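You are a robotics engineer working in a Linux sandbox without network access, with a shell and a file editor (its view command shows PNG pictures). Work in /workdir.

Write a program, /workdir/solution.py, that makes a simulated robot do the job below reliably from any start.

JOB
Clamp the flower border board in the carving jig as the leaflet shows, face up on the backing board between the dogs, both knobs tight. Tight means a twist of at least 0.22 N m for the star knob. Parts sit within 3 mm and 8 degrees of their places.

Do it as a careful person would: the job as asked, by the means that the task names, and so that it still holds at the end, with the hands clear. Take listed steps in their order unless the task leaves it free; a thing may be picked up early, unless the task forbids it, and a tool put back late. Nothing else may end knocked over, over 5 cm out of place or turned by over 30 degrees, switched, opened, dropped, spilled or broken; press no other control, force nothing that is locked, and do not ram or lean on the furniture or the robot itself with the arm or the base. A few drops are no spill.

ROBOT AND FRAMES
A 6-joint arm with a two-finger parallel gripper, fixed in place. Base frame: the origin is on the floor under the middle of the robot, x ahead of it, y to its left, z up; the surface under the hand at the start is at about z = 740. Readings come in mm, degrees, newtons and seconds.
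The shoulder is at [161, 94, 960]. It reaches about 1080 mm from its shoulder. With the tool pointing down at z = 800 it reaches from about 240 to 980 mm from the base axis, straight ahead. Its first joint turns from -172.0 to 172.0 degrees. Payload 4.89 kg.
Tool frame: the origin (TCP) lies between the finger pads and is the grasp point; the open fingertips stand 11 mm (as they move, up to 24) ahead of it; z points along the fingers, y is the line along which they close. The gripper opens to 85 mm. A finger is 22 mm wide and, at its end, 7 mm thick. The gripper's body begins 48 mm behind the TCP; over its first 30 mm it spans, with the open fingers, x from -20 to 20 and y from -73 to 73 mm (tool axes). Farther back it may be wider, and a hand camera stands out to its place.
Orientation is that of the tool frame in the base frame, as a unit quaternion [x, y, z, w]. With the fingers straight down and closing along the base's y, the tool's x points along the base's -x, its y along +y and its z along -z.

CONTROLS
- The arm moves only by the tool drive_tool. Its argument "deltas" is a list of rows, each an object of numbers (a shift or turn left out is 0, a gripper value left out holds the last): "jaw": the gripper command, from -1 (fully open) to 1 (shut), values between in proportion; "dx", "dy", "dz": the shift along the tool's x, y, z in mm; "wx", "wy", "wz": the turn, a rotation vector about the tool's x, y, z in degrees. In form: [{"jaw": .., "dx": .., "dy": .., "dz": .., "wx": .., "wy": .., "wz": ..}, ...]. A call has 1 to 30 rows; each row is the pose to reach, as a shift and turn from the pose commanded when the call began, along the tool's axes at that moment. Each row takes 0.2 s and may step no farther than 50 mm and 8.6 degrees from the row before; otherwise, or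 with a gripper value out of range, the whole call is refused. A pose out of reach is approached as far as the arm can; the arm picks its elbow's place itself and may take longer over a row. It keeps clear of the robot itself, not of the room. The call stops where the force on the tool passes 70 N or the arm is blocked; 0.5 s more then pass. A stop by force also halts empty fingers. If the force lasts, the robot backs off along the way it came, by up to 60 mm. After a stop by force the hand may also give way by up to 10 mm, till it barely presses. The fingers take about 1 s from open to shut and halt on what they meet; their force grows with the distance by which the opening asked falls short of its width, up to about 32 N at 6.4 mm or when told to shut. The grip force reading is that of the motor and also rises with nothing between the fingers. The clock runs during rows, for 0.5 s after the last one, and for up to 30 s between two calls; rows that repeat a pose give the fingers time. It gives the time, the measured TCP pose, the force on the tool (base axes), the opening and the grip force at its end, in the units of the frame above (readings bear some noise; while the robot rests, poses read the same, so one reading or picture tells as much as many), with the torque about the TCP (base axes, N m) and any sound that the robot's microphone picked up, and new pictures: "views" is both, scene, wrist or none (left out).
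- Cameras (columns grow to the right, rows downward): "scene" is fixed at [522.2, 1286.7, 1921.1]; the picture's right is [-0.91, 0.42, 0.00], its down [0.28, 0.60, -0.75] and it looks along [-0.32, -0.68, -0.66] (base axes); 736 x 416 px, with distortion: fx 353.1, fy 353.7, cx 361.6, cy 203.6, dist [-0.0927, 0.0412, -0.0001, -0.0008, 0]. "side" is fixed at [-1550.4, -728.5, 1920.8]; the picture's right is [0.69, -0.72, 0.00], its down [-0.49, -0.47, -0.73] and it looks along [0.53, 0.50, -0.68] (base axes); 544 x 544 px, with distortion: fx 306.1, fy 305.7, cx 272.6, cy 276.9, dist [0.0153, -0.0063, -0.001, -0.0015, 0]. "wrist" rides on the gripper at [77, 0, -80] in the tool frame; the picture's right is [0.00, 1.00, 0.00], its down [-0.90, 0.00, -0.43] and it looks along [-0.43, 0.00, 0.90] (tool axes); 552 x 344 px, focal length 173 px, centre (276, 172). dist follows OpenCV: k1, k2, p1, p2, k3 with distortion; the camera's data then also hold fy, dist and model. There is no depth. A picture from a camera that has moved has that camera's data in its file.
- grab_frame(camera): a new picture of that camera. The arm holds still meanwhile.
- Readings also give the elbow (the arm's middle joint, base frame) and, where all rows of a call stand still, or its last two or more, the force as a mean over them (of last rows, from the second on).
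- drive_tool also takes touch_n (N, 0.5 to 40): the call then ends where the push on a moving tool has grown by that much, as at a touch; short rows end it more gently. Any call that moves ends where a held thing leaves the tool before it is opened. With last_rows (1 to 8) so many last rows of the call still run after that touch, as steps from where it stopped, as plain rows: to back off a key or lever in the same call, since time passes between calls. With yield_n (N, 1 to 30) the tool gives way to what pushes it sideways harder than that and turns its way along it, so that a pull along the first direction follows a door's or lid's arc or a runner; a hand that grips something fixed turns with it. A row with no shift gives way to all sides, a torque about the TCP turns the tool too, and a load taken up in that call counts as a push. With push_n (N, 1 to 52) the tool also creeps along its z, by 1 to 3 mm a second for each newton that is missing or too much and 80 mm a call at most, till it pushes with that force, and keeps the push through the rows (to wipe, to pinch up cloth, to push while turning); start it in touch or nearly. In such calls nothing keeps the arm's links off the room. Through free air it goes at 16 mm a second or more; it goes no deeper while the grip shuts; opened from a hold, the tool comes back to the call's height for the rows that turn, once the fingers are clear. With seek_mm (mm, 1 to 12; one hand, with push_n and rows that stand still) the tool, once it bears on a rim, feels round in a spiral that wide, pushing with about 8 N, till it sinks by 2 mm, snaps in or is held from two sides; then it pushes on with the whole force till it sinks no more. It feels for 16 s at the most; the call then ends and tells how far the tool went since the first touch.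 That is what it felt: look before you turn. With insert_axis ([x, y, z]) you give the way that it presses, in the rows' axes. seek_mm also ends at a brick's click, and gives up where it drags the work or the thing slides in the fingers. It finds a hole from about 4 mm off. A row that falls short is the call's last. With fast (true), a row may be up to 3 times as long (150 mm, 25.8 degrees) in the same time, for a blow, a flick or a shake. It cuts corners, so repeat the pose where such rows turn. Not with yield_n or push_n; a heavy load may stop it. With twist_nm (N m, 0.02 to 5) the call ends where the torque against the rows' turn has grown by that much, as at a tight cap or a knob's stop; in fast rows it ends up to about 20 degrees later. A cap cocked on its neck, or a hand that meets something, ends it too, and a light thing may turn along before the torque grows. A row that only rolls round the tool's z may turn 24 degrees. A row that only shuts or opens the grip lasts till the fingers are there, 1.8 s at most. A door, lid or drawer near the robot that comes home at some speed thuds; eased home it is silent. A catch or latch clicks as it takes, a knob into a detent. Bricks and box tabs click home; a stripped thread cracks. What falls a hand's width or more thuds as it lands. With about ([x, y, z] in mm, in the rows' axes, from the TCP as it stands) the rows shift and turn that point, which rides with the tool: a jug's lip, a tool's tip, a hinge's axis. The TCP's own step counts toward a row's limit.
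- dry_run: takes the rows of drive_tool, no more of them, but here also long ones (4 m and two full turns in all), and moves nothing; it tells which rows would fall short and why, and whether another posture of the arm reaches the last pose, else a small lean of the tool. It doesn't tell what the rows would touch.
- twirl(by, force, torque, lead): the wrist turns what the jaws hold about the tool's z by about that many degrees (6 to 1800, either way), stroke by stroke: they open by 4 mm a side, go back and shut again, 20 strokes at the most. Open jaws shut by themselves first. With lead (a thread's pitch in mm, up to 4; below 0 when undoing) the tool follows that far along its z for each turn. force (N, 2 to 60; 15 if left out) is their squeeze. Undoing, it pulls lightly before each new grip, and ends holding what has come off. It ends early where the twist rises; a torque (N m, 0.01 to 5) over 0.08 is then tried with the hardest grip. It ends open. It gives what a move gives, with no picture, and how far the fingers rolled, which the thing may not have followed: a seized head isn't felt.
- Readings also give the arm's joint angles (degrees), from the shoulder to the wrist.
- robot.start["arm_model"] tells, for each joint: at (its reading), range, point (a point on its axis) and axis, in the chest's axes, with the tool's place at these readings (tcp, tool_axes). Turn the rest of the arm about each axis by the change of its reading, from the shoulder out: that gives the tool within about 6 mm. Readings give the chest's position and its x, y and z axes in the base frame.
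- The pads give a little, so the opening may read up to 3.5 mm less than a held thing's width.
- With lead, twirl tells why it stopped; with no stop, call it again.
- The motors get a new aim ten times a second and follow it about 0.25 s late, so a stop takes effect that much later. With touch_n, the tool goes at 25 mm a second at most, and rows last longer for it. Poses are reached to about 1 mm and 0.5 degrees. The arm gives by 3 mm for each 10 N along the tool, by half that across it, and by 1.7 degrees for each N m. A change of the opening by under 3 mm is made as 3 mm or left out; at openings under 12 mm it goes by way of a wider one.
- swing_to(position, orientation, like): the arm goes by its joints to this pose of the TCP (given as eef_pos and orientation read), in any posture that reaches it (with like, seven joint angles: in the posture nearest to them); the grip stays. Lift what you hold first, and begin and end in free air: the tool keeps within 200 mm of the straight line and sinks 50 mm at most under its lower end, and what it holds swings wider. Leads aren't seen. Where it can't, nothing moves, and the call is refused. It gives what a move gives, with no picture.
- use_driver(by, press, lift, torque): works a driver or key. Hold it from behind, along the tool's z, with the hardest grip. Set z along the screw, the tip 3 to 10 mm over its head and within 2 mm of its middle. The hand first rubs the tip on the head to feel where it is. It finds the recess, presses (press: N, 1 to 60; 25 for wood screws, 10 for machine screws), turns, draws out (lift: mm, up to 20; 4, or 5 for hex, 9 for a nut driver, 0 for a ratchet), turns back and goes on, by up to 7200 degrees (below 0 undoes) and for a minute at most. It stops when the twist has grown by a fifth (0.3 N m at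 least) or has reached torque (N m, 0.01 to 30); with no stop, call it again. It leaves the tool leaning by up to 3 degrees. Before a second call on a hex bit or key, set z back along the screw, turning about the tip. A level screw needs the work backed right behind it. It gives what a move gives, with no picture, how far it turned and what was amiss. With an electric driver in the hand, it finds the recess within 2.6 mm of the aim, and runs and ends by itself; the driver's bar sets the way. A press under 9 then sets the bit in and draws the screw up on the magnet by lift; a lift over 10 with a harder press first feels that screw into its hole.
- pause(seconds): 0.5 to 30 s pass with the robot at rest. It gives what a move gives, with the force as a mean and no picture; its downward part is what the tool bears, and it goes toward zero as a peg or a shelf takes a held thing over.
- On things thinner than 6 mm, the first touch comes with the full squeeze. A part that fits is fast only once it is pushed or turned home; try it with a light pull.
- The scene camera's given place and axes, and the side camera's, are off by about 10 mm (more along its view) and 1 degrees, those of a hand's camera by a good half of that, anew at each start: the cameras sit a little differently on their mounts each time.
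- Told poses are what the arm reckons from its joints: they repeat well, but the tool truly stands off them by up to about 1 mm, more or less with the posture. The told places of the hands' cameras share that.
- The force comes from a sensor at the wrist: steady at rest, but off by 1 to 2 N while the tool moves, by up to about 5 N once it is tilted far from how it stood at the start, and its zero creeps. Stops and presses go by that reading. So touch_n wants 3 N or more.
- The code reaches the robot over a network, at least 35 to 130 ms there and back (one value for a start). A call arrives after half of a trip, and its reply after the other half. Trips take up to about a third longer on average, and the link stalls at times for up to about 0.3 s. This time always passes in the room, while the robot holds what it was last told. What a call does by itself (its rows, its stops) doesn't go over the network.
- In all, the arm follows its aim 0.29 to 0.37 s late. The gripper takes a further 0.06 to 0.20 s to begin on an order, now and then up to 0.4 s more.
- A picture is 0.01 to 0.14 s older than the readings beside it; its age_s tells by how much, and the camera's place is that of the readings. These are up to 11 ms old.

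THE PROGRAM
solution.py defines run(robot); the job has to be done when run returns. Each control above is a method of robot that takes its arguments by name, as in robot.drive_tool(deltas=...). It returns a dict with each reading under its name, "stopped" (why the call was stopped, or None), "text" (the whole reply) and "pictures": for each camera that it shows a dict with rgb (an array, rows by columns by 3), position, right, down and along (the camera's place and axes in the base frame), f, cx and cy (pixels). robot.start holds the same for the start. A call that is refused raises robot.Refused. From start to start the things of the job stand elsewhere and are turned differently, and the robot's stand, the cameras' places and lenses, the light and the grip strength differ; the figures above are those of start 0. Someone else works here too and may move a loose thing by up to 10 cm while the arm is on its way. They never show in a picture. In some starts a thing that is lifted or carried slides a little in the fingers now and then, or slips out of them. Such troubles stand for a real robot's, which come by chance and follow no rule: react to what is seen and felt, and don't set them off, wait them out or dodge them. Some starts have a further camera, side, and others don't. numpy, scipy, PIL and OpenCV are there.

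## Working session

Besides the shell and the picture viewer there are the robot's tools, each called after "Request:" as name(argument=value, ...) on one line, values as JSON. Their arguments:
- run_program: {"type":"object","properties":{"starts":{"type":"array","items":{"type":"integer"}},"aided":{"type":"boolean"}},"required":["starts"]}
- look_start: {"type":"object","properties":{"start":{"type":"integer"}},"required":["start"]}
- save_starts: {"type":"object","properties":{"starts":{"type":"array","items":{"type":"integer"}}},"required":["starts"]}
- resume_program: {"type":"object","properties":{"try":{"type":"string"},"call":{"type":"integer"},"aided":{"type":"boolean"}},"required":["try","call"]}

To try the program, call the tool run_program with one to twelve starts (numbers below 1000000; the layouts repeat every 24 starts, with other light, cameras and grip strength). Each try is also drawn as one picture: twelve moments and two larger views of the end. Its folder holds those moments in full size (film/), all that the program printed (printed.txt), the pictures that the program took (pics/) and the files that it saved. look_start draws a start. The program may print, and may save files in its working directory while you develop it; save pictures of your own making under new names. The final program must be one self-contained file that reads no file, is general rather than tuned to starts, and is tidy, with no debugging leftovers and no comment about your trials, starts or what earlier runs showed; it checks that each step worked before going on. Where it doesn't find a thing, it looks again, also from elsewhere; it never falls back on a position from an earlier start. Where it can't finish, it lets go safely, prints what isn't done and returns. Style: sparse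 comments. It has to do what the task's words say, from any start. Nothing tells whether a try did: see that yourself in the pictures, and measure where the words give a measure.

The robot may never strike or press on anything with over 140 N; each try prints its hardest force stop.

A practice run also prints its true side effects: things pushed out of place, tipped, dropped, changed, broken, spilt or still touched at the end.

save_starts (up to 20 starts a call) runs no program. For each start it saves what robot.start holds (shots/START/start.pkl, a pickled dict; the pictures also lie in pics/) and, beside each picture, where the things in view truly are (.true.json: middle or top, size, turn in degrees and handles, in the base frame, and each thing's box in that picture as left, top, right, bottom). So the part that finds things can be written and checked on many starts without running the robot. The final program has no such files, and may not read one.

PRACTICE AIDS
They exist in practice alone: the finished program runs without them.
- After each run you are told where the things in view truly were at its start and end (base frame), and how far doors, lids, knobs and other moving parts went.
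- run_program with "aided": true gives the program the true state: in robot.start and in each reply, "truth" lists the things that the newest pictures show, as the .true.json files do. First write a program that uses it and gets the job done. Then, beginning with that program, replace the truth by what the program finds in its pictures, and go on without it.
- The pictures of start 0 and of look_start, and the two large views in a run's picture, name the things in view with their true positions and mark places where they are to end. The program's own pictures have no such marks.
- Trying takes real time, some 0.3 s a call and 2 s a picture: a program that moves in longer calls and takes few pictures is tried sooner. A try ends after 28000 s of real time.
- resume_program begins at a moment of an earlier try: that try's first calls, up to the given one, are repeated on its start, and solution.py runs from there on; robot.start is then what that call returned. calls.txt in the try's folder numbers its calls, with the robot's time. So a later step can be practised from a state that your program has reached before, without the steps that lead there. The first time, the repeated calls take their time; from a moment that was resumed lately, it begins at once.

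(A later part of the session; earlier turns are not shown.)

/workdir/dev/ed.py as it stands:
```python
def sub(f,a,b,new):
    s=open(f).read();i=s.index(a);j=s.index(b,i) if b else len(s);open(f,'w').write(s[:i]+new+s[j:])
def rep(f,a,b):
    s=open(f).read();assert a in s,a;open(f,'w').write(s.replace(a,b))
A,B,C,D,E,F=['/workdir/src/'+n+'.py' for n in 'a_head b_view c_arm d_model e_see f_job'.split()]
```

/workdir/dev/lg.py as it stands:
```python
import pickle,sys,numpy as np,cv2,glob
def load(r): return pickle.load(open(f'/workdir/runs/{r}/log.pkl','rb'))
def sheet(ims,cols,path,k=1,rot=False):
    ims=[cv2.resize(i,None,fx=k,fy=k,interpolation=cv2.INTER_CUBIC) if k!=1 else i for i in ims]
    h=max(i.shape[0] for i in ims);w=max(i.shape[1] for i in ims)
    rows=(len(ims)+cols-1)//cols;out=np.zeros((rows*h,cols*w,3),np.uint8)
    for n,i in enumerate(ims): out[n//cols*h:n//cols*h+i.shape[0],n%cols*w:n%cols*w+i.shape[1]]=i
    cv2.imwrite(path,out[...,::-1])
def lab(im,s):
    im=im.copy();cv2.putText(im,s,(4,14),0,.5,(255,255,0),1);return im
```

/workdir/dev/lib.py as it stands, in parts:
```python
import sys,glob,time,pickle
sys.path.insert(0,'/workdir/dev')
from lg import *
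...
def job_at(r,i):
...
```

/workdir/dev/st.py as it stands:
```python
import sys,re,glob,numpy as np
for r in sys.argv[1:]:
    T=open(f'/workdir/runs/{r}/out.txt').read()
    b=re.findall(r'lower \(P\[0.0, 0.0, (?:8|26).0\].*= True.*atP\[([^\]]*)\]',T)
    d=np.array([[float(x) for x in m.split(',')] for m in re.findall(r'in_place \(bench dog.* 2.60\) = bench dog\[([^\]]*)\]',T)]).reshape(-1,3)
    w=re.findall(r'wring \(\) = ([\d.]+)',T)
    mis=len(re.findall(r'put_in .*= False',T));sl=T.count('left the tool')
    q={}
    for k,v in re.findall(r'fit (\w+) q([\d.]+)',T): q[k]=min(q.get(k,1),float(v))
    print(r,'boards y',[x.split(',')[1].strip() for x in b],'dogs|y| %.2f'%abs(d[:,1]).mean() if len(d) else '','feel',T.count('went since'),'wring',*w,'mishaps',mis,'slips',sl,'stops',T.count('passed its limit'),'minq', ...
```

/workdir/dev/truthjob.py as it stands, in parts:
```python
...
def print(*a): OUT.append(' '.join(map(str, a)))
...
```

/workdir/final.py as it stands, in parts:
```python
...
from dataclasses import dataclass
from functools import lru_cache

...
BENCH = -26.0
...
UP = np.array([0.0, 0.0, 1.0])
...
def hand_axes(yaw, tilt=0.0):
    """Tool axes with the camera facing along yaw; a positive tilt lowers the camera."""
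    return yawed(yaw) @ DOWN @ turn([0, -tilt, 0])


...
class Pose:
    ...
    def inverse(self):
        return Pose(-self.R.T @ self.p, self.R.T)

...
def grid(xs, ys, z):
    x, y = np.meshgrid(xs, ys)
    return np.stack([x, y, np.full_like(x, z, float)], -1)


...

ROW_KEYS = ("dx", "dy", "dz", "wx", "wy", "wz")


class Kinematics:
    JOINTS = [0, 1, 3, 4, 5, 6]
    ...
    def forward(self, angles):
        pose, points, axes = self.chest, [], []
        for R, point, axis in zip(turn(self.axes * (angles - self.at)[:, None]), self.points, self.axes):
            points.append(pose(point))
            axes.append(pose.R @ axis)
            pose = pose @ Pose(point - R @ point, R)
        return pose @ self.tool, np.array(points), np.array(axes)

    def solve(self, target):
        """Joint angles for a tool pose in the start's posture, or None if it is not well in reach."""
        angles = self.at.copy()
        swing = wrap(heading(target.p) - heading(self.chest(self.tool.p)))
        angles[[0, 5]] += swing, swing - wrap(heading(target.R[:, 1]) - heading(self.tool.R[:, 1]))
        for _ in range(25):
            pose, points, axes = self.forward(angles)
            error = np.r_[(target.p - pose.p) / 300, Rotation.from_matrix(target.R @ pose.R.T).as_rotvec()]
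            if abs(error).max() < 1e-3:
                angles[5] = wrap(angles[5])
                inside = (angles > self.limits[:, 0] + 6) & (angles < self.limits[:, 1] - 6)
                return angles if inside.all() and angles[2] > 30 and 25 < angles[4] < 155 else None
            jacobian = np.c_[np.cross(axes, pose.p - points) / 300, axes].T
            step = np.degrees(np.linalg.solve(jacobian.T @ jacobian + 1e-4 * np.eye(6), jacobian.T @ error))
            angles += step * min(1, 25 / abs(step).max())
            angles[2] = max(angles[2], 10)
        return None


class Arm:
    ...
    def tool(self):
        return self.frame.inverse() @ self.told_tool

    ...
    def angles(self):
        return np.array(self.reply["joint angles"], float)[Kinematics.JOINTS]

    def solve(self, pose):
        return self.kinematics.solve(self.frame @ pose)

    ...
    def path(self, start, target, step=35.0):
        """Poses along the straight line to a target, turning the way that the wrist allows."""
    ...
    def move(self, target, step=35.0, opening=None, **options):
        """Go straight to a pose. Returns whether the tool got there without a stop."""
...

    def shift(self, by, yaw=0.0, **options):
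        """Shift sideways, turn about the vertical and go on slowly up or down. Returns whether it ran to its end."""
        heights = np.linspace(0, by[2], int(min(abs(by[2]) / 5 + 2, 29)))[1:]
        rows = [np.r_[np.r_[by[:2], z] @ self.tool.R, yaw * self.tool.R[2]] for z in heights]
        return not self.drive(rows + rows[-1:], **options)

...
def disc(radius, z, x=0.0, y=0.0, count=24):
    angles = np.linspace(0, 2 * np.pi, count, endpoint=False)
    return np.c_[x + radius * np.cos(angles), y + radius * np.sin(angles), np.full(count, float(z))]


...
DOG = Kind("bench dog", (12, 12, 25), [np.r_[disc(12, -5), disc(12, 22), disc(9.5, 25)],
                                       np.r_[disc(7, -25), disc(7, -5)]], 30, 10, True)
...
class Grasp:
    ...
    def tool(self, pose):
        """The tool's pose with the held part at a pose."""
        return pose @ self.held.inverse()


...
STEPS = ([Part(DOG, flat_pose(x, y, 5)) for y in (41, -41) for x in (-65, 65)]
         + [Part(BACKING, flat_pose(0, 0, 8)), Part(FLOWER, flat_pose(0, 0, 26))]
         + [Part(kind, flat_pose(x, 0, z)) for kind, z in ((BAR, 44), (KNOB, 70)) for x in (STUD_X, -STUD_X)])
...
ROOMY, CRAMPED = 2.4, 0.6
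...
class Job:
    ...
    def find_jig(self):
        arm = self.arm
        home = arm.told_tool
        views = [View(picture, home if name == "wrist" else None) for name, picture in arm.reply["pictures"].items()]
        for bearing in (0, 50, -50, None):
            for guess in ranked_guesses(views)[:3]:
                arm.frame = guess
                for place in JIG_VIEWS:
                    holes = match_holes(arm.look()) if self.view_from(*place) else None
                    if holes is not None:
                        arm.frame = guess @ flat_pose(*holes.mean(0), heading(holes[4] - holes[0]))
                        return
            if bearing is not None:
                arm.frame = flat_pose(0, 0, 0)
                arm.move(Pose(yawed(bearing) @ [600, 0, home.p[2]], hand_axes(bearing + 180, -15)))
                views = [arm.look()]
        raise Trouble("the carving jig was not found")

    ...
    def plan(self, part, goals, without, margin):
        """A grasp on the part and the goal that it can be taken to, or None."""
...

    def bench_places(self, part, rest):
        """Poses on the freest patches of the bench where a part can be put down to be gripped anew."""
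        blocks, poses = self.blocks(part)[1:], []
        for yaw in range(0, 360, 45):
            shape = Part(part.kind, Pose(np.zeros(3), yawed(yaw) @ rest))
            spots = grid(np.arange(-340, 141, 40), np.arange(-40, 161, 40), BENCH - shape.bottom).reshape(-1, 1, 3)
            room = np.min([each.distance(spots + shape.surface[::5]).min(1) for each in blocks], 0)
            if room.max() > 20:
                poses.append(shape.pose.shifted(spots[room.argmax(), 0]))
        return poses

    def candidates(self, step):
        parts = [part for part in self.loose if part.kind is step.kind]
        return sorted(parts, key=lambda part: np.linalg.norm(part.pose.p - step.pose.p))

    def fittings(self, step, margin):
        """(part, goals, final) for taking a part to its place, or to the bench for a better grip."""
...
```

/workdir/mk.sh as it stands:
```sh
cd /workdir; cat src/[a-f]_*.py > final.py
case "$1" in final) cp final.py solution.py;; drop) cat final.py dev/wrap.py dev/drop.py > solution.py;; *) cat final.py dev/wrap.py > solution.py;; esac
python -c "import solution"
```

```bash
cd /workdir; python - <<'E'
import sys; sys.path.insert(0,'/workdir/dev')
from ed import *
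rep(C,'''ROW_KEYS = ("dx", "dy", "dz", "wx", "wy", "wz")
''','''ROW_KEYS = ("dx", "dy", "dz", "wx", "wy", "wz")
# The first joint's angle at which the upper arm, unless it leans far out, meets the robot's column.
COLUMN = -107.5
''')
rep(C,'''                return angles if inside.all() and angles[2] > 30 and 25 < angles[4] < 155 else None
''','''                free = angles[0] > COLUMN - max(angles[1] - 20, 0) / 3
                return angles if inside.all() and free and angles[2] > 30 and 25 < angles[4] < 155 else None
''')
rep(C,'''    def shift(self, by''','''    def leave_column(self):
        """Swing the arm away from the robot's column, beside which it cannot draw in."""
        swing = COLUMN + 10 - self.angles[0]
        if swing > 0:
            self.move(self.frame.inverse() @ self.kinematics.forward(self.angles + swing * np.eye(6)[0])[0])

    def shift(self, by''')
rep(F,'''        for bearing in (0, 50, -50, None):
''','''        arm.leave_column()
        for bearing in (0, 50, -50, None):
''')
rep(F,'''    def bench_places(self, part, rest):''','''    @cached_property
    def bench_spots(self):
        """Spots on the bench that are well within reach."""
        spots = grid(np.arange(-340, 141, 40), np.arange(-40, 161, 40), BENCH).reshape(-1, 3)
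        return np.array([spot for spot in spots if all(self.arm.solve(Pose(spot + aside, hand_axes(-90))) is not None
                                                       for aside in disc(40, 100, count=4))])

    def bench_places(self, part, rest):''')
rep(F,'''            spots = grid(np.arange(-340, 141, 40), np.arange(-40, 161, 40), BENCH - shape.bottom).reshape(-1, 1, 3)
''','''            spots = self.bench_spots[:, None] - UP * shape.bottom
''')
rep(A,'from functools import lru_cache','from functools import cached_property, lru_cache')
E
cat > /tmp/a.py <<'E'
import sys; sys.path.insert(0,'/workdir/dev')
from lib import *
for r in ['046_start202','047_start218','047_start220','046_start200','047_start213','046_start207']:
    L=load(r);i=[n for n,l in enumerate(L) if l['tag']=='reach_for'][0];j,_=job_at(r,i);t=time.time();s=j.bench_spots;t=time.time()-t
    out=[]
    for step in (STEPS[0],STEPS[4],STEPS[5]):
        p=j.candidates(step)[0];out.append(len(j.bench_places(p,np.eye(3))))
    ch=[]
    for p in list(j.loose):
        if p.kind is DOG: continue
        step=[s_ for s_ in STEPS if s_.kind is p.kind][0]
        j2=j;keep=j.loose;goals=next(j.fittings(step,ROOMY))[1];pl=j.plan(p,goals,p,ROOMY)
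        ch.append(None if not pl else (p.kind.name[:5],round(float(np.degrees(np.arccos(-pl[0].tool(p.pose).R[2,2])))),round(j.arm.solve(pl[0].tool(p.pose))[0])))
    print(r,len(s),s.min(0)[:2],s.max(0)[:2],'%.1fs'%t,out,ch)
E
python /tmp/a.py; sh mk.sh; awk 'length>120' final.py
```

```text
046_start202 53 [-220.  -40.] [140. 160.] 0.2s [0, 2, 0] [('flowe', 0, -104), ('backi', 0, -67), ('clamp', 0, -107), ('clamp', 0, -81), ('star ', 0, -105), ('star ', 12, -105)]
047_start218 78 [-340.  -40.] [140. 160.] 0.2s [8, 6, 8] [('flowe', 0, -49), ('backi', 0, -9), ('clamp', 0, -55), ('clamp', 0, -67), ('star ', 0, -49), ('star ', 0, -49)]
047_start220 77 [-340.  -40.] [140. 160.] 0.2s [8, 6, 8] [('flowe', 0, -30), ('backi', 0, -8), ('clamp', 0, -51), ('clamp', 0, -30), ('star ', 0, -35), ('star ', 0, -41)]/tmp/a.py:13: RuntimeWarning: invalid value encountered in arccos
  ch.append(None if not pl else (p.kind.name[:5],round(float(np.degrees(np.arccos(-pl[0].tool(p.pose).R[2,2])))),round(j.arm.solve(pl[0].tool(p.pose))[0])))
Traceback (most recent call last):
  File "/tmp/a.py", line 13, in <module>
    ch.append(None if not pl else (p.kind.name[:5],round(float(np.degrees(np.arccos(-pl[0].tool(p.pose).R[2,2])))),round(j.arm.solve(pl[0].tool(p.pose))[0])))
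                                                   ~~~~~^^^^^^^^^^^^^^^^^^^^^^^^^^^^^^^^^^^^^^^^^^^^^^^^^^^^^^^^^^
ValueError: cannot convert float NaN to integer
```

```bash
cd /workdir; python - <<'E'
import sys; sys.path.insert(0,'/workdir/dev')
from ed import *
rep(F,'''spots = grid(np.arange(-340, 141, 40), np.arange(-40, 161, 40), BENCH).reshape(-1, 3)''','''spots = grid(np.arange(-340, 141, 20), np.arange(-40, 161, 40), BENCH).reshape(-1, 3)''')
rep(F,'''disc(40, 100, count=4)''','''disc(15, 100, count=4)''')
rep(F,'''"""Spots on the bench that are well within reach."""''','''"""Spots on the bench that are within reach."""''')
E
sed -i 's/np.arccos(-pl\[0\].tool(p.pose).R\[2,2\])/np.arccos(min(1,-pl[0].tool(p.pose).R[2,2]))/' /tmp/a.py; python /tmp/a.py; sh mk.sh; awk 'length>120' final.py
```

```text
046_start202 113 [-260.  -40.] [140. 160.] 0.3s [8, 2, 2] [('flowe', 0, -104), ('backi', 0, -67), ('clamp', 0, -107), ('clamp', 0, -81), ('star ', 0, -105), ('star ', 12, -105)]
047_start218 150 [-340.  -40.] [140. 160.] 0.4s [8, 6, 8] [('flowe', 0, -49), ('backi', 0, -9), ('clamp', 0, -55), ('clamp', 0, -67), ('star ', 0, -49), ('star ', 0, -49)]
047_start220 149 [-340.  -40.] [140. 160.] 0.4s [8, 6, 8] [('flowe', 0, -30), ('backi', 0, -8), ('clamp', 0, -51), ('clamp', 0, -30), ('star ', 0, -35), ('star ', 0, -41)]
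046_start200 148 [-340.  -40.] [140. 160.] 0.4s [8, 2, 4] [('flowe', 0, -45), ('backi', 0, -15), ('clamp', 0, -52), ('clamp', 0, -53), ('star ', 0, -46), ('star ', 0, -47)]
047_start213 150 [-340.  -40.] [140. 160.] 0.4s [8, 8, 8] [('flowe', 0, -43), ('backi', 0, -16), ('clamp', 0, -40), ('clamp', 0, -57), ('star ', 0, -51), ('star ', 0, -53)]
046_start207 150 [-340.  -40.] [140. 160.] 0.4s [8, 4, 8] [('flowe', 0, -52), ('backi', 0, -24), ('clamp', 0, -43), ('clamp', 0, -62), ('star ', 0, -56), ('star ', 0, -59)]
```

Request:
run_program(starts=[1018,2746,2794,2554,2530,3016,3040,3035,3061,3006], aided=true)

```text
start 1018: the program ran to its end; ended at 773 s after 356 calls; force stops 0; side effects: none; picture: runs/059_start1018/film.png
truly, at the start (base frame, mm): pale backing board middle [381.0, -405.0, 748.0], turned -170.0 degrees; flower border board middle [102.0, -401.0, 750.0], turned -169.0 degrees; bench dog middle [498.0, -483.0, 771.0], turned 0.0 degrees; bench dog middle [498.0, -537.0, 771.0], turned 0.0 degrees; bench dog middle [498.0, -591.0, 771.0], turned 0.0 degrees; bench dog middle [498.0, -645.0, 771.0], turned 0.0 degrees; clamp bar middle [42.0, -508.0, 748.0], turned -44.0 degrees; clamp bar middle [303.0, -681.0, 748.0], turned 25.0 degrees; star knob middle [101.0, -605.0, 751.0], turned 74.0 degrees; star knob middle [28.0, -658.0, 751.0], turned -139.0 degrees; short petal middle [-245.0, -754.0, 748.0], turned -169.0 degrees; long petal middle [-245.0, -689.0, 748.0], turned 12.0 degrees; long petal middle [-245.0, -819.0, 748.0], turned 10.0 degrees; long petal middle [-330.0, -754.0, 748.0], turned -3.0 degrees; short petal middle [-245.0, -624.0, 748.0], turned 172.0 degrees; short petal middle [-330.0,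 -689.0, 748.0], turned 5.0 degrees
truly, at the end (base frame, mm): pale backing board middle [281.0, -555.0, 774.0], turned 180.0 degrees; flower border board middle [280.0, -555.0, 792.0], turned 180.0 degrees; bench dog middle [345.0, -513.0, 771.0], turned 0.0 degrees; bench dog middle [215.0, -513.0, 771.0], turned 0.0 degrees; bench dog middle [215.0, -595.0, 771.0], turned -1.0 degrees; bench dog middle [345.0, -595.0, 771.0], turned 0.0 degrees; clamp bar middle [162.0, -554.0, 810.0], turned 0.0 degrees; clamp bar middle [398.0, -555.0, 810.0], turned 0.0 degrees; star knob middle [398.0, -554.0, 829.0], turned 39.0 degrees; star knob middle [162.0, -554.0, 829.0], turned -140.0 degrees; short petal middle [-245.0, -624.0, 748.0], turned 172.0 degrees; long petal middle [-245.0, -689.0, 748.0], turned 12.0 degrees; carving jig leaflet middle [220.0, -884.0, 873.0], turned 173.0 degrees; short petal middle [-245.0, -754.0, 748.0], turned -169.0 degrees; long petal middle [-330.0, -624.0, 748.0], turned 178.0 degrees
The flower border board is clamped. The knobs took 0.40 and 0.42 N m.

start 2746: the program ran to its end; ended at 777 s after 343 calls; force stops 0; side effects: none; picture: runs/059_start2746/film.png
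truly, at the start (base frame, mm): pale backing board middle [381.0, -405.0, 748.0], turned -170.0 degrees; flower border board middle [102.0, -401.0, 750.0], turned -169.0 degrees; bench dog middle [498.0, -483.0, 771.0], turned 0.0 degrees; bench dog middle [498.0, -537.0, 771.0], turned 0.0 degrees; bench dog middle [498.0, -591.0, 771.0], turned 0.0 degrees; bench dog middle [498.0, -645.0, 771.0], turned 0.0 degrees; clamp bar middle [42.0, -508.0, 748.0], turned -44.0 degrees; clamp bar middle [303.0, -681.0, 748.0], turned 25.0 degrees; star knob middle [101.0, -605.0, 751.0], turned 74.0 degrees; star knob middle [28.0, -658.0, 751.0], turned -139.0 degrees; short petal middle [-245.0, -754.0, 748.0], turned -169.0 degrees; long petal middle [-245.0, -689.0, 748.0], turned 12.0 degrees; long petal middle [-245.0, -819.0, 748.0], turned 10.0 degrees; short petal middle [-245.0, -624.0, 748.0], turned 172.0 degrees; long petal middle [-330.0, -754.0, 748.0], turned -3.0 degrees; short petal middle [-330.0, -689.0, 748.0], turned 5.0 degrees
truly, at the end (base frame, mm): pale backing board middle [280.0, -554.0, 774.0], turned 180.0 degrees; flower border board middle [280.0, -555.0, 792.0], turned 180.0 degrees; bench dog middle [345.0, -513.0, 771.0], turned 0.0 degrees; bench dog middle [215.0, -513.0, 771.0], turned 0.0 degrees; bench dog middle [215.0, -595.0, 771.0], turned 0.0 degrees; bench dog middle [345.0, -595.0, 771.0], turned 0.0 degrees; clamp bar middle [162.0, -554.0, 810.0], turned 0.0 degrees; clamp bar middle [399.0, -554.0, 810.0], turned 0.0 degrees; star knob middle [398.0, -554.0, 829.0], turned 39.0 degrees; star knob middle [162.0, -554.0, 829.0], turned -136.0 degrees; short petal middle [-245.0, -624.0, 748.0], turned 172.0 degrees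; long petal middle [-245.0, -689.0, 748.0], turned 12.0 degrees; carving jig leaflet middle [220.0, -884.0, 873.0], turned 173.0 degrees; short petal middle [-245.0, -754.0, 748.0], turned -169.0 degrees; long petal middle [-330.0, -624.0, 748.0], turned 178.0 degrees
The flower border board is clamped. The knobs took 0.39 and 0.37 N m.

start 2794: the program ran to its end; ended at 810 s after 359 calls; force stops 0; side effects: none; picture: runs/059_start2794/film.png
truly, at the start (base frame, mm): pale backing board middle [381.0, -405.0, 748.0], turned -170.0 degrees; flower border board middle [102.0, -401.0, 750.0], turned -169.0 degrees; bench dog middle [498.0, -483.0, 771.0], turned 0.0 degrees; bench dog middle [498.0, -537.0, 771.0], turned 0.0 degrees; bench dog middle [498.0, -591.0, 771.0], turned 0.0 degrees; bench dog middle [498.0, -645.0, 771.0], turned 0.0 degrees; clamp bar middle [42.0, -508.0, 748.0], turned -44.0 degrees; clamp bar middle [303.0, -681.0, 748.0], turned 25.0 degrees; star knob middle [101.0, -605.0, 751.0], turned 74.0 degrees; star knob middle [28.0, -658.0, 751.0], turned -139.0 degrees; short petal middle [-245.0, -754.0, 748.0], turned -169.0 degrees; long petal middle [-245.0, -819.0, 748.0], turned 10.0 degrees; long petal middle [-245.0, -689.0, 748.0], turned 12.0 degrees; short petal middle [-245.0, -624.0, 748.0], turned 172.0 degrees; long petal middle [-330.0, -754.0, 748.0], turned -3.0 degrees; short petal middle [-330.0, -819.0, 748.0], turned -9.0 degrees
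truly, at the end (base frame, mm): pale backing board middle [280.0, -554.0, 774.0], turned -180.0 degrees; flower border board middle [279.0, -554.0, 792.0], turned -180.0 degrees; bench dog middle [345.0, -513.0, 771.0], turned 0.0 degrees; bench dog middle [215.0, -513.0, 771.0], turned 1.0 degrees; bench dog middle [215.0, -595.0, 771.0], turned 0.0 degrees; bench dog middle [345.0, -595.0, 771.0], turned 0.0 degrees; clamp bar middle [162.0, -554.0, 810.0], turned 0.0 degrees; clamp bar middle [397.0, -554.0, 810.0], turned 0.0 degrees; star knob middle [398.0, -554.0, 829.0], turned 43.0 degrees; star knob middle [162.0, -554.0, 829.0], turned -136.0 degrees; short petal middle [-245.0, -624.0, 748.0], turned 172.0 degrees; long petal middle [-245.0, -689.0, 748.0], turned 12.0 degrees; carving jig leaflet middle [220.0, -884.0, 873.0], turned 173.0 degrees; short petal middle [-245.0, -754.0, 748.0], turned -169.0 degrees; long petal middle [-330.0, -624.0, 748.0], turned 178.0 degrees
The flower border board is clamped. The knobs took 0.38 and 0.38 N m.

start 2554: the program ran to its end; ended at 1049 s after 442 calls; force stops 0; side effects: none; picture: runs/059_start2554/film.png
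truly, at the start (base frame, mm): pale backing board middle [381.0, -405.0, 748.0], turned -170.0 degrees; flower border board middle [102.0, -401.0, 750.0], turned -169.0 degrees; bench dog middle [498.0, -483.0, 771.0], turned 0.0 degrees; bench dog middle [498.0, -537.0, 771.0], turned 0.0 degrees; bench dog middle [498.0, -591.0, 771.0], turned 0.0 degrees; bench dog middle [498.0, -645.0, 771.0], turned 0.0 degrees; clamp bar middle [42.0, -508.0, 748.0], turned -44.0 degrees; clamp bar middle [303.0, -681.0, 748.0], turned 25.0 degrees; star knob middle [101.0, -605.0, 751.0], turned 74.0 degrees; star knob middle [28.0, -658.0, 751.0], turned -139.0 degrees
truly, at the end (base frame, mm): pale backing board middle [281.0, -554.0, 774.0], turned -180.0 degrees; flower border board middle [280.0, -554.0, 792.0], turned 180.0 degrees; bench dog middle [345.0, -513.0, 771.0], turned 0.0 degrees; bench dog middle [215.0, -513.0, 771.0], turned 0.0 degrees; bench dog middle [345.0, -595.0, 771.0], turned -124.0 degrees; bench dog middle [215.0, -595.0, 771.0], turned 0.0 degrees; clamp bar middle [398.0, -554.0, 810.0], turned 0.0 degrees; clamp bar middle [162.0, -554.0, 810.0], turned 0.0 degrees; star knob middle [398.0, -554.0, 829.0], turned 42.0 degrees; star knob middle [162.0, -554.0, 829.0], turned -141.0 degrees; short petal middle [-245.0, -624.0, 748.0], turned 172.0 degrees; long petal middle [-245.0, -689.0, 748.0], turned 12.0 degrees; carving jig leaflet middle [220.0, -884.0, 873.0], turned 173.0 degrees; short petal middle [-245.0, -754.0, 748.0], turned -169.0 degrees; long petal middle [-330.0, -624.0, 748.0], turned 178.0 degrees
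The flower border board is clamped. The knobs took 0.37 and 0.39 N m.

start 2530: the program ran to its end; ended at 845 s after 361 calls; force stops 0; side effects: none; picture: runs/059_start2530/film.png
truly, at the start (base frame, mm): pale backing board middle [381.0, -405.0, 748.0], turned -170.0 degrees; flower border board middle [102.0, -401.0, 750.0], turned -169.0 degrees; bench dog middle [498.0, -483.0, 771.0], turned 0.0 degrees; bench dog middle [498.0, -537.0, 771.0], turned 0.0 degrees; bench dog middle [498.0, -591.0, 771.0], turned 0.0 degrees; bench dog middle [498.0, -645.0, 771.0], turned 0.0 degrees; clamp bar middle [42.0, -508.0, 748.0], turned -44.0 degrees; clamp bar middle [303.0, -681.0, 748.0], turned 25.0 degrees; star knob middle [101.0, -605.0, 751.0], turned 74.0 degrees; star knob middle [28.0, -658.0, 751.0], turned -139.0 degrees
truly, at the end (base frame, mm): pale backing board middle [279.0, -554.0, 774.0], turned 179.0 degrees; flower border board middle [279.0, -555.0, 792.0], turned 180.0 degrees; bench dog middle [345.0, -513.0, 771.0], turned 0.0 degrees; bench dog middle [215.0, -513.0, 771.0], turned 0.0 degrees; bench dog middle [215.0, -595.0, 771.0], turned 1.0 degrees; bench dog middle [345.0, -595.0, 771.0], turned -1.0 degrees; clamp bar middle [161.0, -554.0, 810.0], turned 0.0 degrees; clamp bar middle [398.0, -554.0, 810.0], turned 0.0 degrees; star knob middle [398.0, -554.0, 829.0], turned 43.0 degrees; star knob middle [162.0, -554.0, 829.0], turned -141.0 degrees; short petal middle [-245.0, -624.0, 748.0], turned 172.0 degrees; long petal middle [-245.0, -689.0, 748.0], turned 12.0 degrees; carving jig leaflet middle [220.0, -884.0, 873.0], turned 173.0 degrees; short petal middle [-245.0, -754.0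, 748.0], turned -169.0 degrees; long petal middle [-330.0, -624.0, 748.0], turned 178.0 degrees
The flower border board is clamped. The knobs took 0.37 and 0.36 N m.

start 3016: the program ran to its end; ended at 853 s after 405 calls; force stops 0; side effects: none; picture: runs/059_start3016/film.png
truly, at the start (base frame, mm): pale backing board middle [699.0, -36.0, 748.0], turned 48.0 degrees; flower border board middle [516.0, -258.0, 750.0], turned -137.0 degrees; bench dog middle [835.0, -60.0, 771.0], turned 45.0 degrees; bench dog middle [873.0, -98.0, 771.0], turned 45.0 degrees; bench dog middle [911.0, -136.0, 771.0], turned 45.0 degrees; bench dog middle [950.0, -175.0, 771.0], turned 45.0 degrees; clamp bar middle [520.0, -367.0, 748.0], turned -135.0 degrees; clamp bar middle [452.0, -472.0, 748.0], turned 104.0 degrees; star knob middle [552.0, -433.0, 751.0], turned 25.0 degrees; star knob middle [616.0, -504.0, 751.0], turned -174.0 degrees; short petal middle [409.0, -685.0, 748.0], turned -143.0 degrees; long petal middle [349.0, -745.0, 748.0], turned -137.0 degrees; long petal middle [455.0, -731.0, 748.0], turned 57.0 degrees; short petal middle [395.0, -791.0, 748.0], turned 50.0 degrees; short petal middle [501.0, -777.0, 748.0], turned -124.0 degrees; long petal middle [441.0, -837.0, 748.0], turned 42.0 degrees
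truly, at the end (base frame, mm): pale backing board middle [732.0, -265.0, 774.0], turned 45.0 degrees; flower border board middle [732.0, -265.0, 792.0], turned -135.0 degrees; bench dog middle [748.0, -189.0, 771.0], turned 45.0 degrees; bench dog middle [656.0, -281.0, 771.0], turned 45.0 degrees; bench dog middle [715.0, -340.0, 771.0], turned 45.0 degrees; bench dog middle [806.0, -248.0, 771.0], turned 45.0 degrees; clamp bar middle [815.0, -181.0, 810.0], turned -135.0 degrees; clamp bar middle [648.0, -348.0, 810.0], turned 45.0 degrees; star knob middle [815.0, -181.0, 829.0], turned 13.0 degrees; star knob middle [648.0, -348.0, 829.0], turned 134.0 degrees; short petal middle [409.0, -685.0, 748.0], turned -143.0 degrees; long petal middle [455.0, -731.0, 748.0], turned 57.0 degrees; short petal middle [501.0, -777.0, 748.0], turned -124.0 degrees; long petal middle [349.0, -745.0, 748.0], turned -137.0 degrees; carving jig leaflet middle [950.0, -499.0, 873.0], turned -149.0 degrees
The flower border board is clamped. The knobs took 0.35 and 0.35 N m.

start 3040: the program ran to its end; ended at 884 s after 408 calls; force stops 0; side effects: none; picture: runs/059_start3040/film.png
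truly, at the start (base frame, mm): pale backing board middle [699.0, -36.0, 748.0], turned 48.0 degrees; flower border board middle [516.0, -258.0, 750.0], turned -137.0 degrees; bench dog middle [835.0, -60.0, 771.0], turned 45.0 degrees; bench dog middle [873.0, -98.0, 771.0], turned 45.0 degrees; bench dog middle [911.0, -136.0, 771.0], turned 45.0 degrees; bench dog middle [950.0, -175.0, 771.0], turned 45.0 degrees; clamp bar middle [520.0, -367.0, 748.0], turned -135.0 degrees; clamp bar middle [452.0, -472.0, 748.0], turned 104.0 degrees; star knob middle [552.0, -433.0, 751.0], turned 25.0 degrees; star knob middle [616.0, -504.0, 751.0], turned -174.0 degrees
truly, at the end (base frame, mm): pale backing board middle [732.0, -265.0, 774.0], turned 45.0 degrees; flower border board middle [731.0, -265.0, 792.0], turned -135.0 degrees; bench dog middle [748.0, -189.0, 771.0], turned 45.0 degrees; bench dog middle [656.0, -281.0, 771.0], turned 45.0 degrees; bench dog middle [714.0, -340.0, 771.0], turned 46.0 degrees; bench dog middle [807.0, -247.0, 771.0], turned 45.0 degrees; clamp bar middle [814.0, -181.0, 810.0], turned -135.0 degrees; clamp bar middle [648.0, -348.0, 810.0], turned 45.0 degrees; star knob middle [815.0, -181.0, 829.0], turned 13.0 degrees; star knob middle [648.0, -348.0, 829.0], turned 135.0 degrees; short petal middle [409.0, -685.0, 748.0], turned -143.0 degrees; long petal middle [455.0, -731.0, 748.0], turned 57.0 degrees; short petal middle [501.0, -777.0, 748.0], turned -124.0 degrees; long petal middle [349.0, -745.0, 748.0], turned -137.0 degrees; carving jig leaflet middle [950.0, -499.0, 873.0], turned -149.0 degrees
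The flower border board is clamped. The knobs took 0.36 and 0.38 N m.

start 3035: the program ran to its end; ended at 848 s after 390 calls; force stops 0; side effects: none; picture: runs/059_start3035/film.png
truly, at the start (base frame, mm): pale backing board middle [756.0, -21.0, 748.0], turned -124.0 degrees; flower border board middle [564.0, -199.0, 750.0], turned -133.0 degrees; bench dog middle [870.0, -25.0, 771.0], turned 45.0 degrees; bench dog middle [909.0, -63.0, 771.0], turned 45.0 degrees; bench dog middle [947.0, -101.0, 771.0], turned 45.0 degrees; bench dog middle [985.0, -140.0, 771.0], turned 45.0 degrees; clamp bar middle [796.0, -447.0, 748.0], turned -123.0 degrees; clamp bar middle [923.0, -288.0, 748.0], turned 30.0 degrees; star knob middle [628.0, -360.0, 751.0], turned -128.0 degrees; star knob middle [680.0, -470.0, 751.0], turned -112.0 degrees
truly, at the end (base frame, mm): pale backing board middle [767.0, -229.0, 774.0], turned -135.0 degrees; flower border board middle [767.0, -230.0, 792.0], turned -135.0 degrees; bench dog middle [783.0, -154.0, 771.0], turned 46.0 degrees; bench dog middle [691.0, -246.0, 771.0], turned 46.0 degrees; bench dog middle [750.0, -304.0, 771.0], turned 44.0 degrees; bench dog middle [842.0, -212.0, 771.0], turned 45.0 degrees; clamp bar middle [684.0, -312.0, 810.0], turned -135.0 degrees; clamp bar middle [850.0, -146.0, 810.0], turned 45.0 degrees; star knob middle [850.0, -146.0, 829.0], turned -168.0 degrees; star knob middle [683.0, -313.0, 829.0], turned -172.0 degrees; short petal middle [445.0, -650.0, 748.0], turned -143.0 degrees; long petal middle [491.0, -696.0, 748.0], turned 57.0 degrees; short petal middle [537.0, -742.0, 748.0], turned -124.0 degrees; carving jig leaflet middle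 [976.0, -481.0, 873.0], turned -135.0 degrees; long petal middle [385.0, -710.0, 748.0], turned -137.0 degrees
The flower border board is clamped. The knobs took 0.40 and 0.40 N m.

start 3061: the program ran to its end; ended at 873 s after 378 calls; force stops 0; side effects: none; picture: runs/059_start3061/film.png
truly, at the start (base frame, mm): pale backing board middle [708.0, 85.0, 748.0], turned 65.0 degrees; flower border board middle [507.0, -110.0, 750.0], turned -143.0 degrees; bench dog middle [835.0, 81.0, 771.0], turned 45.0 degrees; bench dog middle [873.0, 43.0, 771.0], turned 45.0 degrees; bench dog middle [911.0, 5.0, 771.0], turned 45.0 degrees; bench dog middle [950.0, -33.0, 771.0], turned 45.0 degrees; clamp bar middle [520.0, -254.0, 748.0], turned -13.0 degrees; clamp bar middle [455.0, -362.0, 748.0], turned 162.0 degrees; star knob middle [583.0, -314.0, 751.0], turned 3.0 degrees; star knob middle [643.0, -363.0, 751.0], turned 17.0 degrees
truly, at the end (base frame, mm): pale backing board middle [731.0, -123.0, 774.0], turned 45.0 degrees; flower border board middle [732.0, -123.0, 792.0], turned -135.0 degrees; bench dog middle [748.0, -48.0, 771.0], turned 45.0 degrees; bench dog middle [656.0, -140.0, 771.0], turned 45.0 degrees; bench dog middle [714.0, -198.0, 771.0], turned 45.0 degrees; bench dog middle [806.0, -106.0, 771.0], turned 53.0 degrees; clamp bar middle [815.0, -40.0, 810.0], turned 45.0 degrees; clamp bar middle [648.0, -207.0, 810.0], turned -135.0 degrees; star knob middle [815.0, -40.0, 829.0], turned -50.0 degrees; star knob middle [648.0, -206.0, 829.0], turned 4.0 degrees; short petal middle [409.0, -544.0, 748.0], turned -143.0 degrees; long petal middle [455.0, -590.0, 748.0], turned 57.0 degrees;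 short petal middle [501.0, -636.0, 748.0], turned -124.0 degrees; carving jig leaflet middle [944.0, -308.0, 873.0], turned -132.0 degrees; long petal middle [349.0, -604.0, 748.0], turned -137.0 degrees
The flower border board is clamped. The knobs took 0.38 and 0.37 N m.

start 3006: the program ran to its end; ended at 861 s after 368 calls; force stops 0; side effects: none; picture: runs/059_start3006/film.png
truly, at the start (base frame, mm): pale backing board middle [702.0, 36.0, 748.0], turned 66.0 degrees; flower border board middle [545.0, -163.0, 750.0], turned 44.0 degrees; bench dog middle [835.0, 10.0, 771.0], turned 45.0 degrees; bench dog middle [873.0, -28.0, 771.0], turned 45.0 degrees; bench dog middle [911.0, -66.0, 771.0], turned 45.0 degrees; bench dog middle [950.0, -104.0, 771.0], turned 45.0 degrees; clamp bar middle [375.0, -316.0, 748.0], turned -40.0 degrees; clamp bar middle [580.0, -348.0, 748.0], turned 15.0 degrees; star knob middle [730.0, -379.0, 751.0], turned 79.0 degrees; star knob middle [549.0, -421.0, 751.0], turned 75.0 degrees; short petal middle [409.0, -615.0, 748.0], turned -143.0 degrees; long petal middle [349.0, -675.0, 748.0], turned -137.0 degrees; long petal middle [455.0, -661.0, 748.0], turned 57.0 degrees
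truly, at the end (base frame, mm): pale backing board middle [731.0, -194.0, 774.0], turned 45.0 degrees; flower border board middle [731.0, -194.0, 792.0], turned -135.0 degrees; bench dog middle [748.0, -119.0, 771.0], turned 45.0 degrees; bench dog middle [656.0, -211.0, 771.0], turned 52.0 degrees; bench dog middle [715.0, -269.0, 771.0], turned 45.0 degrees; bench dog middle [806.0, -177.0, 771.0], turned 37.0 degrees; clamp bar middle [647.0, -276.0, 810.0], turned 46.0 degrees; clamp bar middle [815.0, -111.0, 810.0], turned 45.0 degrees; star knob middle [815.0, -110.0, 829.0], turned 87.0 degrees; star knob middle [648.0, -277.0, 829.0], turned 29.0 degrees; short petal middle [409.0, -615.0, 748.0], turned -143.0 degrees; long petal middle [455.0, -661.0, 748.0], turned 57.0 degrees; long petal middle [349.0, -675.0, 748.0], turned -137.0 degrees
The flower border board is clamped. The knobs took 0.33 and 0.35 N m.
```

```bash
cd /workdir; rm -rf src_bak8; cp -r src src_bak8; python dev/st.py $(ls runs | grep ^059) | sed 's/boards.*feel/feel/' | cut -c1-150; grep -c "robot's body\|out of reach" runs/059*/out.txt | tr '\n' ' '; python dev/ev.py 059_start2554 | cut -c1-140 | sed -n 4,22p
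```

```text
059_start1018 feel 1 wring 0.40 0.42 mishaps 0 slips 0 stops 0 minq reach 0.91 check 0.73 in_pl 0.80
059_start2530 feel 2 wring 0.37 0.36 mishaps 1 slips 0 stops 0 minq reach 0.24 check 0.69 in_pl 0.80
059_start2554 feel 1 wring 0.37 0.39 mishaps 3 slips 2 stops 0 minq reach 0.25 check 0.82 in_pl 0.74
059_start2746 feel 1 wring 0.39 0.37 mishaps 0 slips 0 stops 0 minq reach 0.24 check 0.58 in_pl 0.78
059_start2794 feel 2 wring 0.38 0.38 mishaps 0 slips 0 stops 0 minq reach 0.25 check 0.69 in_pl 0.72
059_start3006 feel 3 wring 0.33 0.35 mishaps 1 slips 0 stops 0 minq reach 0.00 check 0.84 in_pl 0.78
059_start3016 feel 1 wring 0.35 0.35 mishaps 0 slips 0 stops 0 minq reach 0.79 check 0.78 in_pl 0.79
059_start3035 feel 3 wring 0.40 0.40 mishaps 0 slips 0 stops 0 minq reach 0.24 check 0.36 in_pl 0.73
059_start3040 feel 2 wring 0.36 0.38 mishaps 1 slips 0 stops 0 minq reach 0.02 check 0.71 in_pl 0.77
059_start3061 feel 1 wring 0.38 0.37 mishaps 1 slips 0 stops 0 minq reach 0.40 check 0.78 in_pl 0.75
runs/059_start1018/out.txt:0 runs/059_start2530/out.txt:0 runs/059_start2554/out.txt:0 runs/059_start2746/out.txt:0 runs/059_start2794/out.txt:0 runs/059_start3006/out.txt:0 runs/059_start3016/out.txt:0 runs/059_start3035/out.txt:0 runs/059_start3040/out.txt:0 runs/059_start3061/out.txt:0 77 t125 L27 lower False w0.0 atP[-6.7,-40.4,75.1] tilt0
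97 t169 L35 survey dog[73,-107,-14]y-15t90
97 t169 L35 choose (dog[217.9,-90.8,5]y0t0 G[0,0,25.6]w24/40 P[-65,-41,5] True)
105 t184 L37 pick True w24.0 tilt-0 q0.97 q0.94
112 t193 L40 lower True w24.0 atP[-64.9,-41.1,5.2] tilt0 q0.87
128 t224 L45 lower True w28.0 atP[-260.4,-40.2,-18.2] tilt0 q0.97
148 t269 L53 survey dog[73.1,-106.7,-14]y-15t90
148 t269 L53 choose (dog[73.1,-106.7,-14]y-15t90 G[-11.2,0,34.2]w24/28 P[65,-41,5] True)
155 t283 L55 pick False w0.0 tilt-30 q0.95 q0.88
176 t331 L63 survey dog[53.9,-130.1,-14]y90t90
176 t331 L63 choose (dog[53.9,-130.1,-14]y90t90 G[-9.9,0,26.5]w24/40 P[65,-41,5] True)
183 t345 L65 pick True w24.0 tilt-30 q0.79 q0.88
191 t375 L68 lower True w23.7 atP[64.1,-42.2,5.1] tilt61 q0.90
    line -0.36/0.07 0.55/0.08 0.52/0.09 -0.23/0.10 -0.32/0.08 q0.82
221 t418 L79 lower True w56.0 atP[0.9,0.2,7.8] tilt-0
    line -0.58/-0.09 0.20/-0.10 0.09/-0.09 0.12/-0.09 0.12/-0.10 q0.97
251 t462 L90 lower True w56.0 atP[0.2,-0.1,25.7] tilt-0
273 t496 L98 lower True w28.0 atP[118.1,-0,43.6] tilt-0 q0.99
290 t520 L104 lower True w28.0 atP[-117.7,-0.5,44] tilt0 q0.84
```

```bash
cd /workdir; for r in 059_start2746 059_start3035; do grep -B2 -A9 'reach_for q0.2[45]' runs/$r/out.txt | grep -v '^      >' | cut -c1-170 | head -8; done; grep -A3 'check_grip q0.36' runs/059_start3035/out.txt | cut -c1-150
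```

```text
    fit reach_for q0.30 [7.9, 3.7, 0.0] [0.0, 0.0, 0.1]
    fit reach_for q0.30 [5.4, 2.5, 0.0] [0.0, 0.0, 0.1]
    fit reach_for q0.24 [8.5, 4.3, 0.0] [0.0, 0.0, 1.2]
    fit reach_for q0.24 [5.9, 3.1, 0.0] [0.0, 0.0, 1.2]
    fit reach_for q0.24 [3.3, 1.9, 0.0] [0.0, 0.0, 1.2]
    fit reach_for q0.95 [-0.1, 0.0, 0.0] [0.0, 0.0, 0.0]
164 t227 L59 reach_for (clamp bar[22.8, -127.3, -18.0]y25t0 G[0.0, 0.0, 18.4]w28/44) = True  
166 t230 L59 pick (clamp bar[22.8, -127.3, -18.0]y25t0 G[0.0, 0.0, 18.4]w28/44) = True w28.1 tilt-0 
    fit reach_for q0.94 [-0.9, -0.3, 0.0] [0.0, 0.0, 0.5]
    fit reach_for q0.89 [0.2, 0.2, 0.0] [0.0, 0.0, -0.0]
    fit reach_for q0.24 [2.2, -0.5, 0.0] [0.0, 0.0, 0.4]
    fit reach_for q0.31 [-0.9, 0.3, 0.0] [0.0, 0.0, 0.4]
    fit reach_for q0.40 [-13.2, 3.6, 0.0] [0.0, 0.0, 0.1]
    fit reach_for q0.44 [-13.6, 3.7, 0.0] [0.0, 0.0, 0.1]
    fit reach_for q0.76 [-16.5, 4.5, 0.0] [0.0, 0.0, 0.0]
    fit reach_for q0.89 [-15.2, 4.1, 0.0] [0.0, 0.0, 0.0]
    fit check_grip q0.36 [0.0, -0.0, -0.1] [-0.0, 0.1, -0.0]
188 t281 L66 check_grip () = False G[-0.1, 0.0, 18.0]w28/44 
192 t285 L68 lower (P[-118.0, 0.0, 44.0] True 2) = True w28.0 atP[-117.7, -0.4, 43.8] tilt-0 
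    fit in_place q0.84 [0.4, -0.3, 0.0] [0.0, 0.0, 0.1]
```

```bash
cd /workdir; sh mk.sh final; md5sum solution.py final.py; grep -c 'pickle\|truth\|open(' solution.py
```

```text
513bea4fc8d137195a0e5a436f0877a1  solution.py
513bea4fc8d137195a0e5a436f0877a1  final.py
0
```

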